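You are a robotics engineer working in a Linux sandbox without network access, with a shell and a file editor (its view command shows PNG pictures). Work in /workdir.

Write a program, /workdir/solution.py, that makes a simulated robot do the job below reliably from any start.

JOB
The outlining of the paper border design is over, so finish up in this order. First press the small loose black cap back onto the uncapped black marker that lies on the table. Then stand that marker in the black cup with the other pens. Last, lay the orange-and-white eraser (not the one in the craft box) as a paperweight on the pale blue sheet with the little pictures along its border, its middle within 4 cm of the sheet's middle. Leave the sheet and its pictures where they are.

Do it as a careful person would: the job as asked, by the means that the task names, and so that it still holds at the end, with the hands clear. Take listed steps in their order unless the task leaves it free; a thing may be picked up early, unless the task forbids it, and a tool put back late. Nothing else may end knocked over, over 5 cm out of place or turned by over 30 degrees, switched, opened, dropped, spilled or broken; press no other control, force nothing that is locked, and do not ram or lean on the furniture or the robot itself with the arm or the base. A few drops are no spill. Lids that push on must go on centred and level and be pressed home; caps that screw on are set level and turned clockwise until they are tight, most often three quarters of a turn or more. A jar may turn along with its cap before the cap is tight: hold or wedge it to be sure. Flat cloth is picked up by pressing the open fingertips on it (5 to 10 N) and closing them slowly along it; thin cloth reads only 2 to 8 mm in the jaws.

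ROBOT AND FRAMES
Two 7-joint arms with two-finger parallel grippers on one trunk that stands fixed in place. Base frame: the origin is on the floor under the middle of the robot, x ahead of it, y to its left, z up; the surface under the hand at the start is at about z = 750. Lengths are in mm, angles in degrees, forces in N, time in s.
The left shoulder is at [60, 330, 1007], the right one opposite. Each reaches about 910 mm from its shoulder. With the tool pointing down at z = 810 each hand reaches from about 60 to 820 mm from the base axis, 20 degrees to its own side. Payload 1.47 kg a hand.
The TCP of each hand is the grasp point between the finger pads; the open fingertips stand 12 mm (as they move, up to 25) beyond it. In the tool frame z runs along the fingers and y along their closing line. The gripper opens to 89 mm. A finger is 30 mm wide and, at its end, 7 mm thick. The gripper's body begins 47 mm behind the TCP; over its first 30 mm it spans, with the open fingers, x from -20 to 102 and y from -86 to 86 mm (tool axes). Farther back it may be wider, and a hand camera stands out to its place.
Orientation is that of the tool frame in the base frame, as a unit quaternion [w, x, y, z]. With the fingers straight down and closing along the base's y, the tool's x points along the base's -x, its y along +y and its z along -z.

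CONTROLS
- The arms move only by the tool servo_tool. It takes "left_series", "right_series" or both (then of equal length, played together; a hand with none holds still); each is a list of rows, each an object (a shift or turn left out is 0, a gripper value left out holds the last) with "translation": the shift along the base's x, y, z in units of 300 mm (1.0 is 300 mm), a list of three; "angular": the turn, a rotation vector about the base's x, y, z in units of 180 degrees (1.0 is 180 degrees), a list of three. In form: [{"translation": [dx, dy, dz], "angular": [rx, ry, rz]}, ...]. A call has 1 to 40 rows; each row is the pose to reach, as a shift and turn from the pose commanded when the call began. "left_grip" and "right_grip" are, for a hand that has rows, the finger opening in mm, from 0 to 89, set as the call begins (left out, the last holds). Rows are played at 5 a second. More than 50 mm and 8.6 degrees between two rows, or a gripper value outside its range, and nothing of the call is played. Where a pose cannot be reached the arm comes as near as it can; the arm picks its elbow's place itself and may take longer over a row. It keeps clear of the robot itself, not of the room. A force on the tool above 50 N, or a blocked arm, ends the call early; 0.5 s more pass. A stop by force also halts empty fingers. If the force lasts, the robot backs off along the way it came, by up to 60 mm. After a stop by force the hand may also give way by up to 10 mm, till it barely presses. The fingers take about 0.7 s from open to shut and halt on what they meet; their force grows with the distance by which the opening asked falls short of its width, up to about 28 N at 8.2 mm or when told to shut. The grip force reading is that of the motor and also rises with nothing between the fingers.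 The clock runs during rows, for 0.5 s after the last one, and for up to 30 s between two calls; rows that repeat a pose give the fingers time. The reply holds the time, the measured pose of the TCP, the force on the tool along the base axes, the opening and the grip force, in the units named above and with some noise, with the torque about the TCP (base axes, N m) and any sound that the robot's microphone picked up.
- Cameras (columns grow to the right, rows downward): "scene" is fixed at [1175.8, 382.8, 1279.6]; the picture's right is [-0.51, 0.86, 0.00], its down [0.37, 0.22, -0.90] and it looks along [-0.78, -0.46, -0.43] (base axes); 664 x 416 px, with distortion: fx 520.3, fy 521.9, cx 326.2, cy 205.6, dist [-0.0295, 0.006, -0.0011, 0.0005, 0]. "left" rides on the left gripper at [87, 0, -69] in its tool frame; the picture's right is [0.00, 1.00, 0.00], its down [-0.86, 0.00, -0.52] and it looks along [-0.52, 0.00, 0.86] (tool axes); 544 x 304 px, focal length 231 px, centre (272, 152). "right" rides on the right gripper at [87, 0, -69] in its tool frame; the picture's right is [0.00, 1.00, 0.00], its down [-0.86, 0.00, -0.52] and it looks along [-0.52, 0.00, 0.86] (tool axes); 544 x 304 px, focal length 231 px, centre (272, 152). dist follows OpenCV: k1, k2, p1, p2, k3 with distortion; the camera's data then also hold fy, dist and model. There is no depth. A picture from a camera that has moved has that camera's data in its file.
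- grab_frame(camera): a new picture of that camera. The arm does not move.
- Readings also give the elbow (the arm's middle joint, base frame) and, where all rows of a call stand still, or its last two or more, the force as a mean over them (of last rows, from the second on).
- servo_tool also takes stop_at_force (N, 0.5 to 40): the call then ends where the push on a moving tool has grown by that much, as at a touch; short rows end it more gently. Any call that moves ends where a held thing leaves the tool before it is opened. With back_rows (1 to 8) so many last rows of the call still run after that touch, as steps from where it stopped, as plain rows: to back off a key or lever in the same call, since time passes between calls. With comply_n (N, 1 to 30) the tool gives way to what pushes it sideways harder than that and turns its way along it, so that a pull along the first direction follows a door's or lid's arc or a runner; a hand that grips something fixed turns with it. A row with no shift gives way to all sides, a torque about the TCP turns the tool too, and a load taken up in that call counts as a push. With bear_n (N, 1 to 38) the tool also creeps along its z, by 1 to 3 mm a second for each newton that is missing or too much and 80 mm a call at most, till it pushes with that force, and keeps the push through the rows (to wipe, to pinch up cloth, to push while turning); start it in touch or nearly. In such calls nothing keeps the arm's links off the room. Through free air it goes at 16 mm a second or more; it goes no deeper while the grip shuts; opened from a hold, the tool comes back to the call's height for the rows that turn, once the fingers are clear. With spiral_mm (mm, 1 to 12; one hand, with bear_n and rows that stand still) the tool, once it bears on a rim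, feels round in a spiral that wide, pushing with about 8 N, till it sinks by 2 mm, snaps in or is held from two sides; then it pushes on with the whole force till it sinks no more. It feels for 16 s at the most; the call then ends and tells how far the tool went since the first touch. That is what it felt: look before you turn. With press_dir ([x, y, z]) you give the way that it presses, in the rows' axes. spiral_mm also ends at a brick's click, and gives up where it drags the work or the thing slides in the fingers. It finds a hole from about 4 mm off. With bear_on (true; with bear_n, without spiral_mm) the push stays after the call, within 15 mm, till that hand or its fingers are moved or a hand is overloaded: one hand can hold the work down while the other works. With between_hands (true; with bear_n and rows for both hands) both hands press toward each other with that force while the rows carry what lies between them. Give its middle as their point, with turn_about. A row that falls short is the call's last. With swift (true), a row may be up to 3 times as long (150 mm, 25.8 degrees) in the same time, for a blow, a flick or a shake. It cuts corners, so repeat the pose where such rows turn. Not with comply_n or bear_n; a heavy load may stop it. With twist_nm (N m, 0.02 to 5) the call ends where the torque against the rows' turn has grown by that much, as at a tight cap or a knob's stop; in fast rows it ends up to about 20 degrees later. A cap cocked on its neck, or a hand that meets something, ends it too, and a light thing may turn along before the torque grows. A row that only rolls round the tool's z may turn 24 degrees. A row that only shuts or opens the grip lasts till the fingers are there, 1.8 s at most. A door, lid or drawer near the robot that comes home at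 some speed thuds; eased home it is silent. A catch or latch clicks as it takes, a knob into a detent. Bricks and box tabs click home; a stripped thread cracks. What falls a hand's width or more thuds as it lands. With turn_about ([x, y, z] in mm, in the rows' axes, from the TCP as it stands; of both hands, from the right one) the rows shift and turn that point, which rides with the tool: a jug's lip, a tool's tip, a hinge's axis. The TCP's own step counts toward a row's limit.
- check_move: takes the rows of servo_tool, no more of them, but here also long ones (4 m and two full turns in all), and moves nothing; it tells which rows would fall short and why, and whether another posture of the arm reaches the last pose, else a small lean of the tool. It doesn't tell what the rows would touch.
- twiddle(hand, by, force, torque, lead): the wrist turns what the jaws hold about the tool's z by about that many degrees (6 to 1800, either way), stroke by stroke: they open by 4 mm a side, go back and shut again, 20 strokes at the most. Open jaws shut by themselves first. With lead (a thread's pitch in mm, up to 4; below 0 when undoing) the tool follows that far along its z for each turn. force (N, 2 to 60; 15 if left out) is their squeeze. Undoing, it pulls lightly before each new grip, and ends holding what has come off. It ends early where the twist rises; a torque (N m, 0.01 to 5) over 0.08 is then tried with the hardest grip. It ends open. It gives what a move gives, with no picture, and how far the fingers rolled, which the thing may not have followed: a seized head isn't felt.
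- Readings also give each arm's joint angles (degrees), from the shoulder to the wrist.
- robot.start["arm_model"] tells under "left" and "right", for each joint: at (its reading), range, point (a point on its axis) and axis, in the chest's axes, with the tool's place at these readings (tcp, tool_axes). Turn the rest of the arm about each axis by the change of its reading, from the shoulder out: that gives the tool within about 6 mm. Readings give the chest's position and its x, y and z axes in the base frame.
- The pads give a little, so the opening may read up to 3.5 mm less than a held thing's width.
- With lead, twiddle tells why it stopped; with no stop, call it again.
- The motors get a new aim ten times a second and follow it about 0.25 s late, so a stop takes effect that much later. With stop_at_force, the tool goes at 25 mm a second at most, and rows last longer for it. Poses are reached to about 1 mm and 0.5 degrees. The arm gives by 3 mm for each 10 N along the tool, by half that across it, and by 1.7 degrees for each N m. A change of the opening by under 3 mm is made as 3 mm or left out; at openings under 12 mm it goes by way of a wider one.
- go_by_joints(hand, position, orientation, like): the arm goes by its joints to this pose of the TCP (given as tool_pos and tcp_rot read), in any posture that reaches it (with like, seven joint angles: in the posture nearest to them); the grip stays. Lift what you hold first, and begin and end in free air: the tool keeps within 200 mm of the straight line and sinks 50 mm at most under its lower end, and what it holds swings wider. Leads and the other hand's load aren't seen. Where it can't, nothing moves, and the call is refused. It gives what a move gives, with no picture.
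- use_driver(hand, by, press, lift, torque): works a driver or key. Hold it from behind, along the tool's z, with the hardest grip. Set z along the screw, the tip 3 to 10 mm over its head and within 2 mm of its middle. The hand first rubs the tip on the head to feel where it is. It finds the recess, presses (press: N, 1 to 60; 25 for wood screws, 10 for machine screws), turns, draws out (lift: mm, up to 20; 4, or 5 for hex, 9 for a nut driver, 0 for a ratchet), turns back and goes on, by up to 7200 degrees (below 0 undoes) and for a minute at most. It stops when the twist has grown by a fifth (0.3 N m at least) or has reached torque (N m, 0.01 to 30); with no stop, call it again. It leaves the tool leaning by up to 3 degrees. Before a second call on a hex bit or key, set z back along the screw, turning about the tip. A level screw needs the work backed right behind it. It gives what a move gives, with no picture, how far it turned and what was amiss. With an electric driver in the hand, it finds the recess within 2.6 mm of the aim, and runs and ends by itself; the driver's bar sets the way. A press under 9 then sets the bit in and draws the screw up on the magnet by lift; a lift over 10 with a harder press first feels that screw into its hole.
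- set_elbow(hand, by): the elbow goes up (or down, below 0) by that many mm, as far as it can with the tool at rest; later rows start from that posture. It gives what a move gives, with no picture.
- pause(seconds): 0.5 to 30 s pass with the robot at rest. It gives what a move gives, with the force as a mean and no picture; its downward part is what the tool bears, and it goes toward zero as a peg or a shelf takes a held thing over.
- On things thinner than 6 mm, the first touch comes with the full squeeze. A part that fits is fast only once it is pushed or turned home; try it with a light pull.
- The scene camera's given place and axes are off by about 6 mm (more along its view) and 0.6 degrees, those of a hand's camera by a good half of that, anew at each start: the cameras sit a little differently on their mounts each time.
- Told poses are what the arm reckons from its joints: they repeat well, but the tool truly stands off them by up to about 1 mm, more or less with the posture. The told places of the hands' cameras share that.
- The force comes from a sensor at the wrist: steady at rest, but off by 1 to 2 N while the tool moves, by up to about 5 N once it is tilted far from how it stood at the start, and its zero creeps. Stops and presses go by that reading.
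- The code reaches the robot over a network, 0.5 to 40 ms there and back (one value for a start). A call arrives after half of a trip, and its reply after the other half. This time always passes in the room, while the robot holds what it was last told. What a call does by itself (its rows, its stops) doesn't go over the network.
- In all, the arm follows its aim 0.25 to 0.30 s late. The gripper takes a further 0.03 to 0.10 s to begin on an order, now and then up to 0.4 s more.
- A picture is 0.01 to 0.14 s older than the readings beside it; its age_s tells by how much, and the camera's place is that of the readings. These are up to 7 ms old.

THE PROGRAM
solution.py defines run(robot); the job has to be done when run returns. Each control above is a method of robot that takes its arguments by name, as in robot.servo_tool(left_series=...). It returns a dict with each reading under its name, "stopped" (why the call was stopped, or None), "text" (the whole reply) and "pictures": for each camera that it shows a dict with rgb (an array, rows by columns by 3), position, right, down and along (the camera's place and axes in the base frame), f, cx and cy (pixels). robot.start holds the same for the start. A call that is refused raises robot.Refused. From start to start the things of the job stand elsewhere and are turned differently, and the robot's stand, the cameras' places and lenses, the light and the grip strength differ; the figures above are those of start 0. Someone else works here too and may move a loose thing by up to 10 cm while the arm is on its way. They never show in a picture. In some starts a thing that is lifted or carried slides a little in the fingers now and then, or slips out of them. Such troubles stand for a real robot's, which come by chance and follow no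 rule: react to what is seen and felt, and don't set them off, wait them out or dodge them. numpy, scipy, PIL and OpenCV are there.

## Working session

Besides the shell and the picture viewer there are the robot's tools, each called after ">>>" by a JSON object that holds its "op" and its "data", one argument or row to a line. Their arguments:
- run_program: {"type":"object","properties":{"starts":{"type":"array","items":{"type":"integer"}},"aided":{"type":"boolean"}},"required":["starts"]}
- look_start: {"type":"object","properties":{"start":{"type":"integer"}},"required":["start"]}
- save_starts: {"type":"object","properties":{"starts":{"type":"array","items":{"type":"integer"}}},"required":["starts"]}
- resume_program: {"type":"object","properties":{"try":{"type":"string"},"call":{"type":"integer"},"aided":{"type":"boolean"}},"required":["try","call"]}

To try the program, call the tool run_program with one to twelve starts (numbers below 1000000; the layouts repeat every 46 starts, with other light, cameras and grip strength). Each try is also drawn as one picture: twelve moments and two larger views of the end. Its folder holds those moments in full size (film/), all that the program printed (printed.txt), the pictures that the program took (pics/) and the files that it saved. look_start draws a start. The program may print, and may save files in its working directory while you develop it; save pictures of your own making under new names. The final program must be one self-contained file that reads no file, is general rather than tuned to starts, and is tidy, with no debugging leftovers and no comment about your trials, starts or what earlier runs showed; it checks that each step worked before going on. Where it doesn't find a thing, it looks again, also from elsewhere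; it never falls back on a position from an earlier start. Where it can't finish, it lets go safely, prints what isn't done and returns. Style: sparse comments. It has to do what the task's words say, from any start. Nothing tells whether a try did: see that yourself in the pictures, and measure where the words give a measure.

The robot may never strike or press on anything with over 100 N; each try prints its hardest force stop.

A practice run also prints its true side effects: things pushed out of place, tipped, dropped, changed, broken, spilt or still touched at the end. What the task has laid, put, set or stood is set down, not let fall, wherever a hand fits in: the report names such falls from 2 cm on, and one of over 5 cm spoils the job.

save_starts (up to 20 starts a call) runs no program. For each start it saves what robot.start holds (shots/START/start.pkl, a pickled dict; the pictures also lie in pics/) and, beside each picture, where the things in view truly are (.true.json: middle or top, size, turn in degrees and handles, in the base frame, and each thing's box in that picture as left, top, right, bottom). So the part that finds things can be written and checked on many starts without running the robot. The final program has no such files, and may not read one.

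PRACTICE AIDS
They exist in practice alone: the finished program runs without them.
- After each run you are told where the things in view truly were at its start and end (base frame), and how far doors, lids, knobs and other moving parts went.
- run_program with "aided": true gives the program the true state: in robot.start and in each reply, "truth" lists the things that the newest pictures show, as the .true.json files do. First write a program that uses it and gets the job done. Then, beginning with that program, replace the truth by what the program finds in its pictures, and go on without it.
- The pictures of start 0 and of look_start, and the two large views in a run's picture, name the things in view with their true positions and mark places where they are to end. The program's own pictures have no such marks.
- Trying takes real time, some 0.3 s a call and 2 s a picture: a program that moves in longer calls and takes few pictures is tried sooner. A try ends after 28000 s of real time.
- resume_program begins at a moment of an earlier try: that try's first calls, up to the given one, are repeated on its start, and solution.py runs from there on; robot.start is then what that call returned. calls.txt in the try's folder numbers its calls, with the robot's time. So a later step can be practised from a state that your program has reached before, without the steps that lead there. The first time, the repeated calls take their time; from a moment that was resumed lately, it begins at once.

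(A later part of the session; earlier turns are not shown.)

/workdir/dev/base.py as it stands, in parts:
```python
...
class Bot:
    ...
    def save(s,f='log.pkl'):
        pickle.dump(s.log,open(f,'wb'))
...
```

View /workdir/runs/051_start44017/film.png

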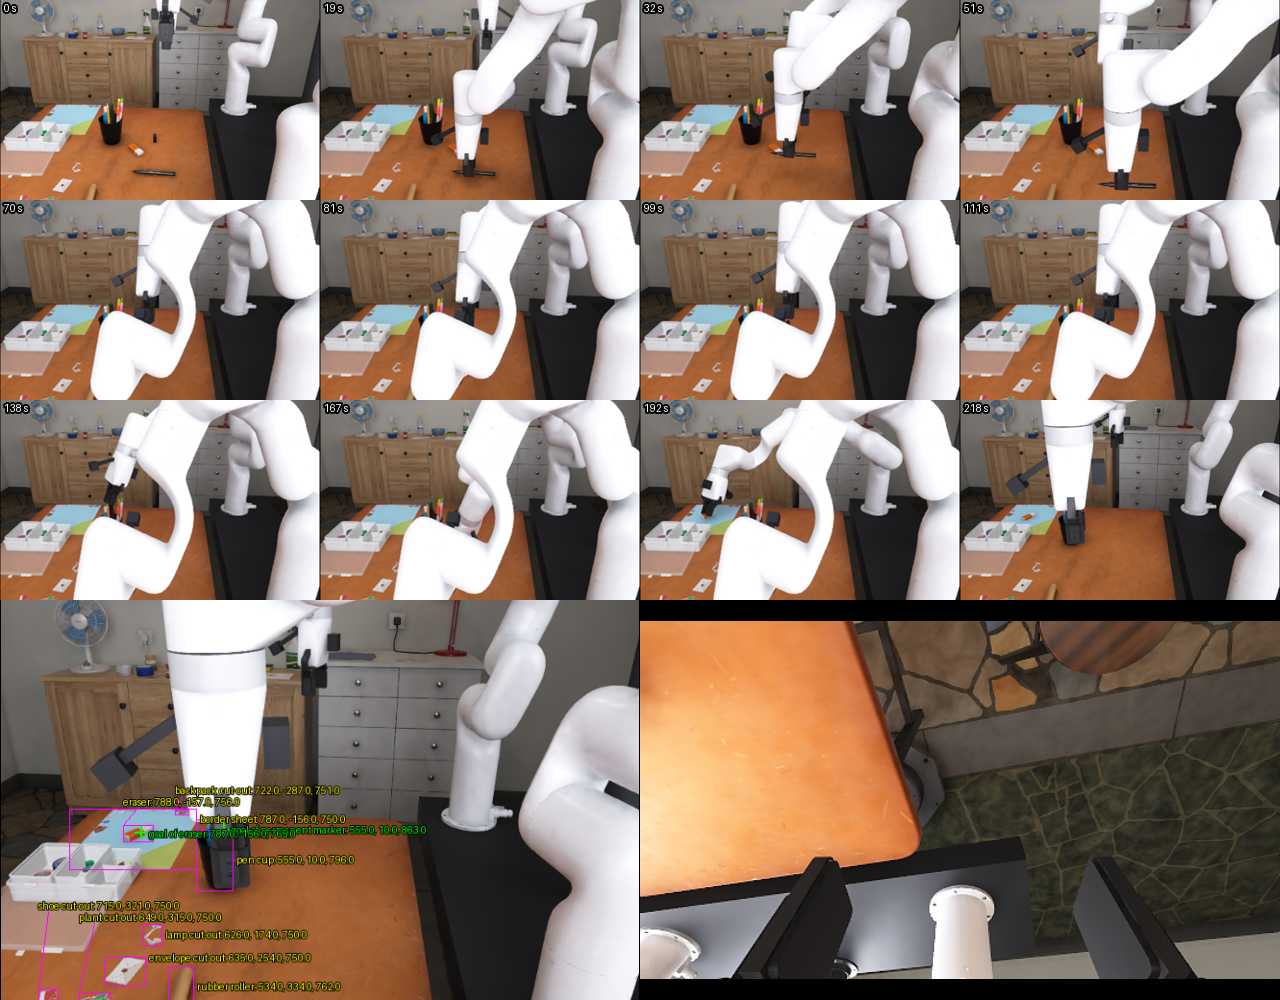

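View /workdir/runs/051_start45038/film.png

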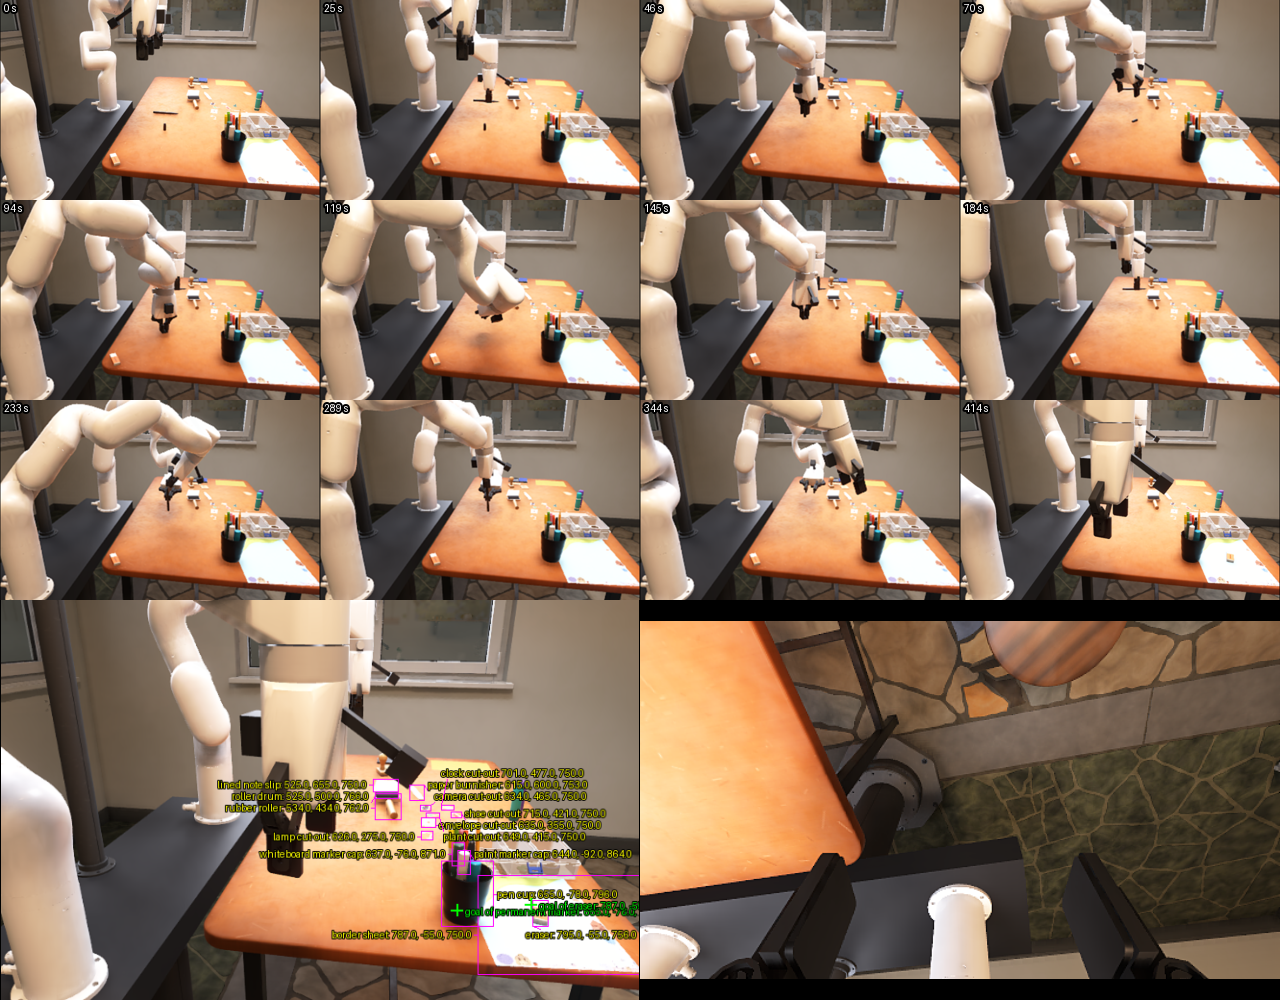

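```bash
cd /workdir && for s in 44017 45038; do ls runs/051_start$s/pics/*.png | tail -22 | xargs -n1 basename | tr '\n' ' '; echo; done; md5sum solution.py
```

```text
009_left.png 015_left.png 023_right.png 026_right.png 031_right.png 045_left.png 046_right.png 049_left.png 051_left.png 080_left.png 081_right.png 106_left.png 107_right.png 120_right.png 123_right.png 133_right.png 137_right.png 140_right.png 144_right.png 150_right.png 165_right.png 168_right.png 
172_left.png 173_right.png 177_left.png 179_left.png 208_left.png 209_right.png 240_left.png 241_right.png 253_right.png 256_right.png 266_right.png 270_right.png 273_right.png 276_right.png 280_right.png 283_right.png 286_right.png 289_right.png 293_right.png 298_right.png 312_right.png 315_right.png 
a4905223090941818ac80806f2554dff  solution.py
```

```bash
cd /workdir && python3 -c "
from PIL import Image, ImageDraw
sets=[('44017',['106_left','107_right','133_right','137_right','140_right','144_right']),('45038',['240_left','241_right','276_right','280_right','283_right','286_right'])]
im=Image.new('RGB',(544*3,304*4))
k=0
for s,ns in sets:
    for n in ns:
        p=Image.open(f'runs/051_start{s}/pics/{n}.png').convert('RGB')
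        ImageDraw.Draw(p).text((4,4),s+' '+n,fill=(0,255,0))
        im.paste(p,(544*(k%3),304*(k//3)));k+=1
im.save('pics/g.png')
"
```

```text
(no output)
```

View /workdir/pics/g.png

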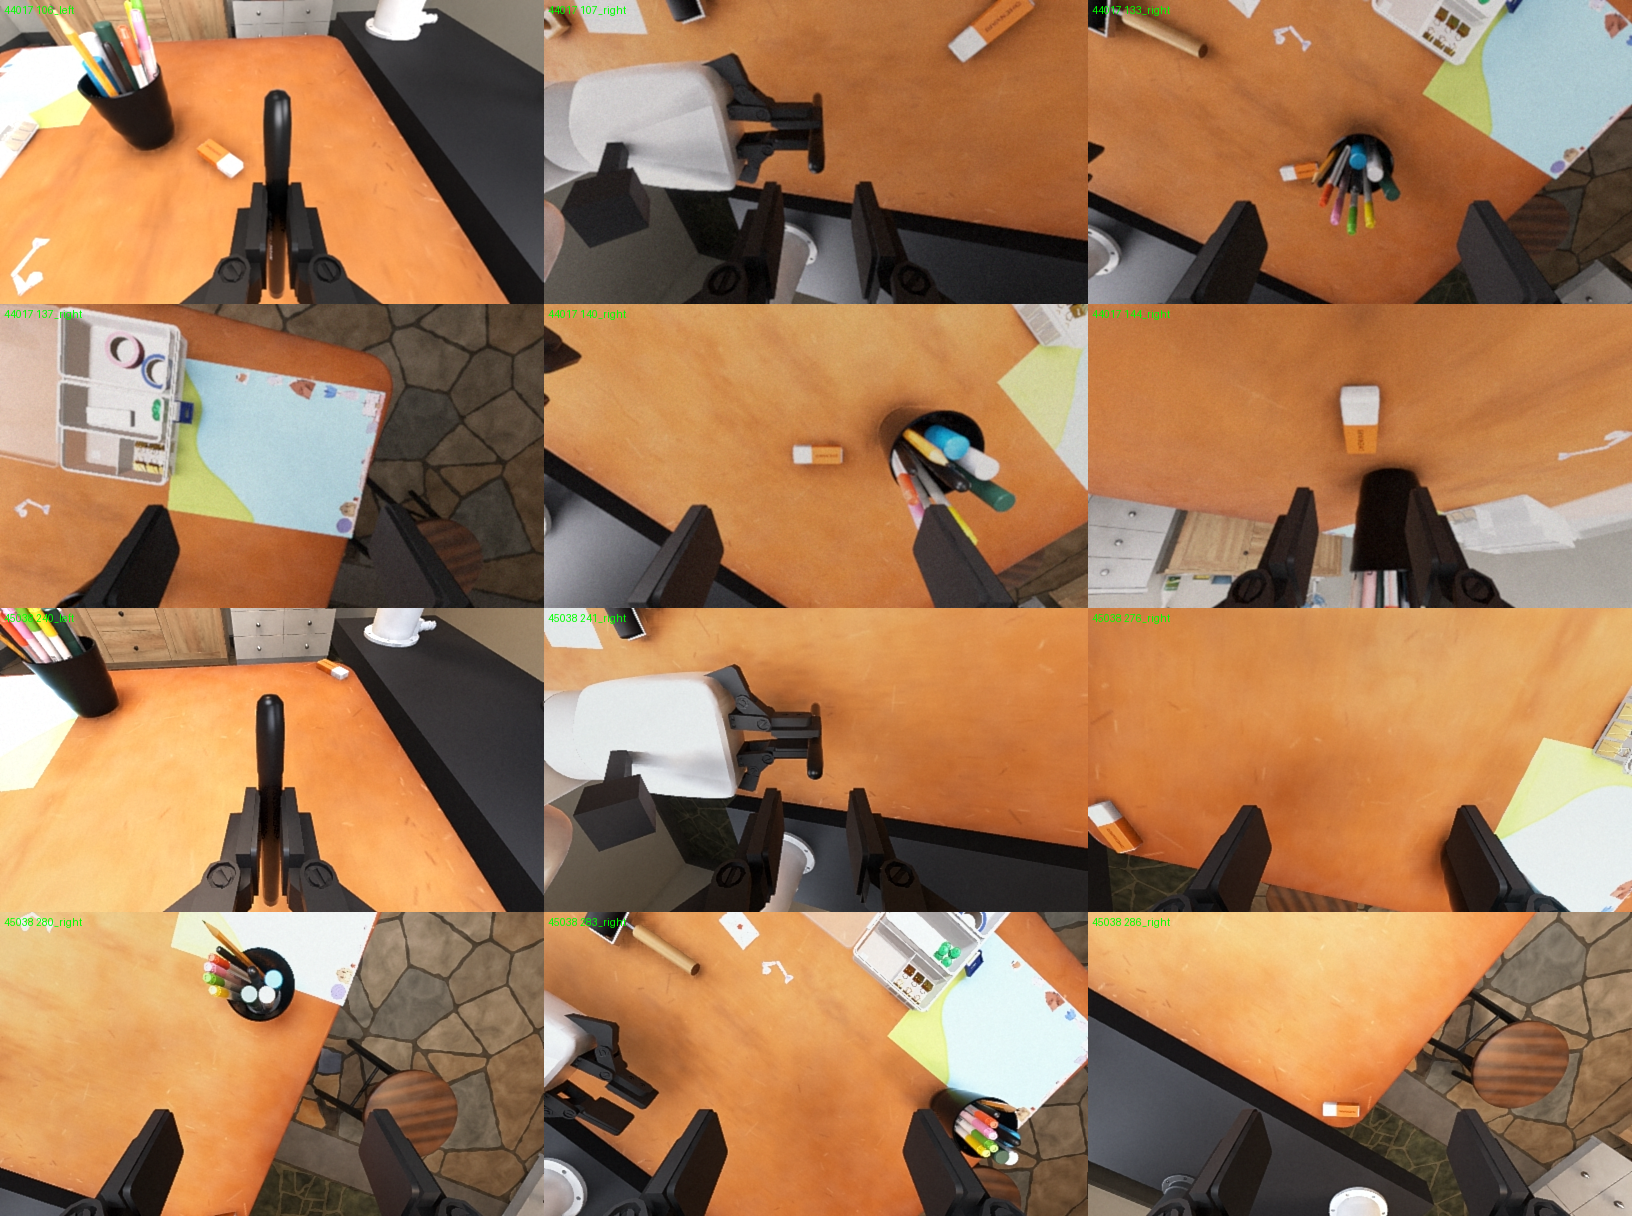

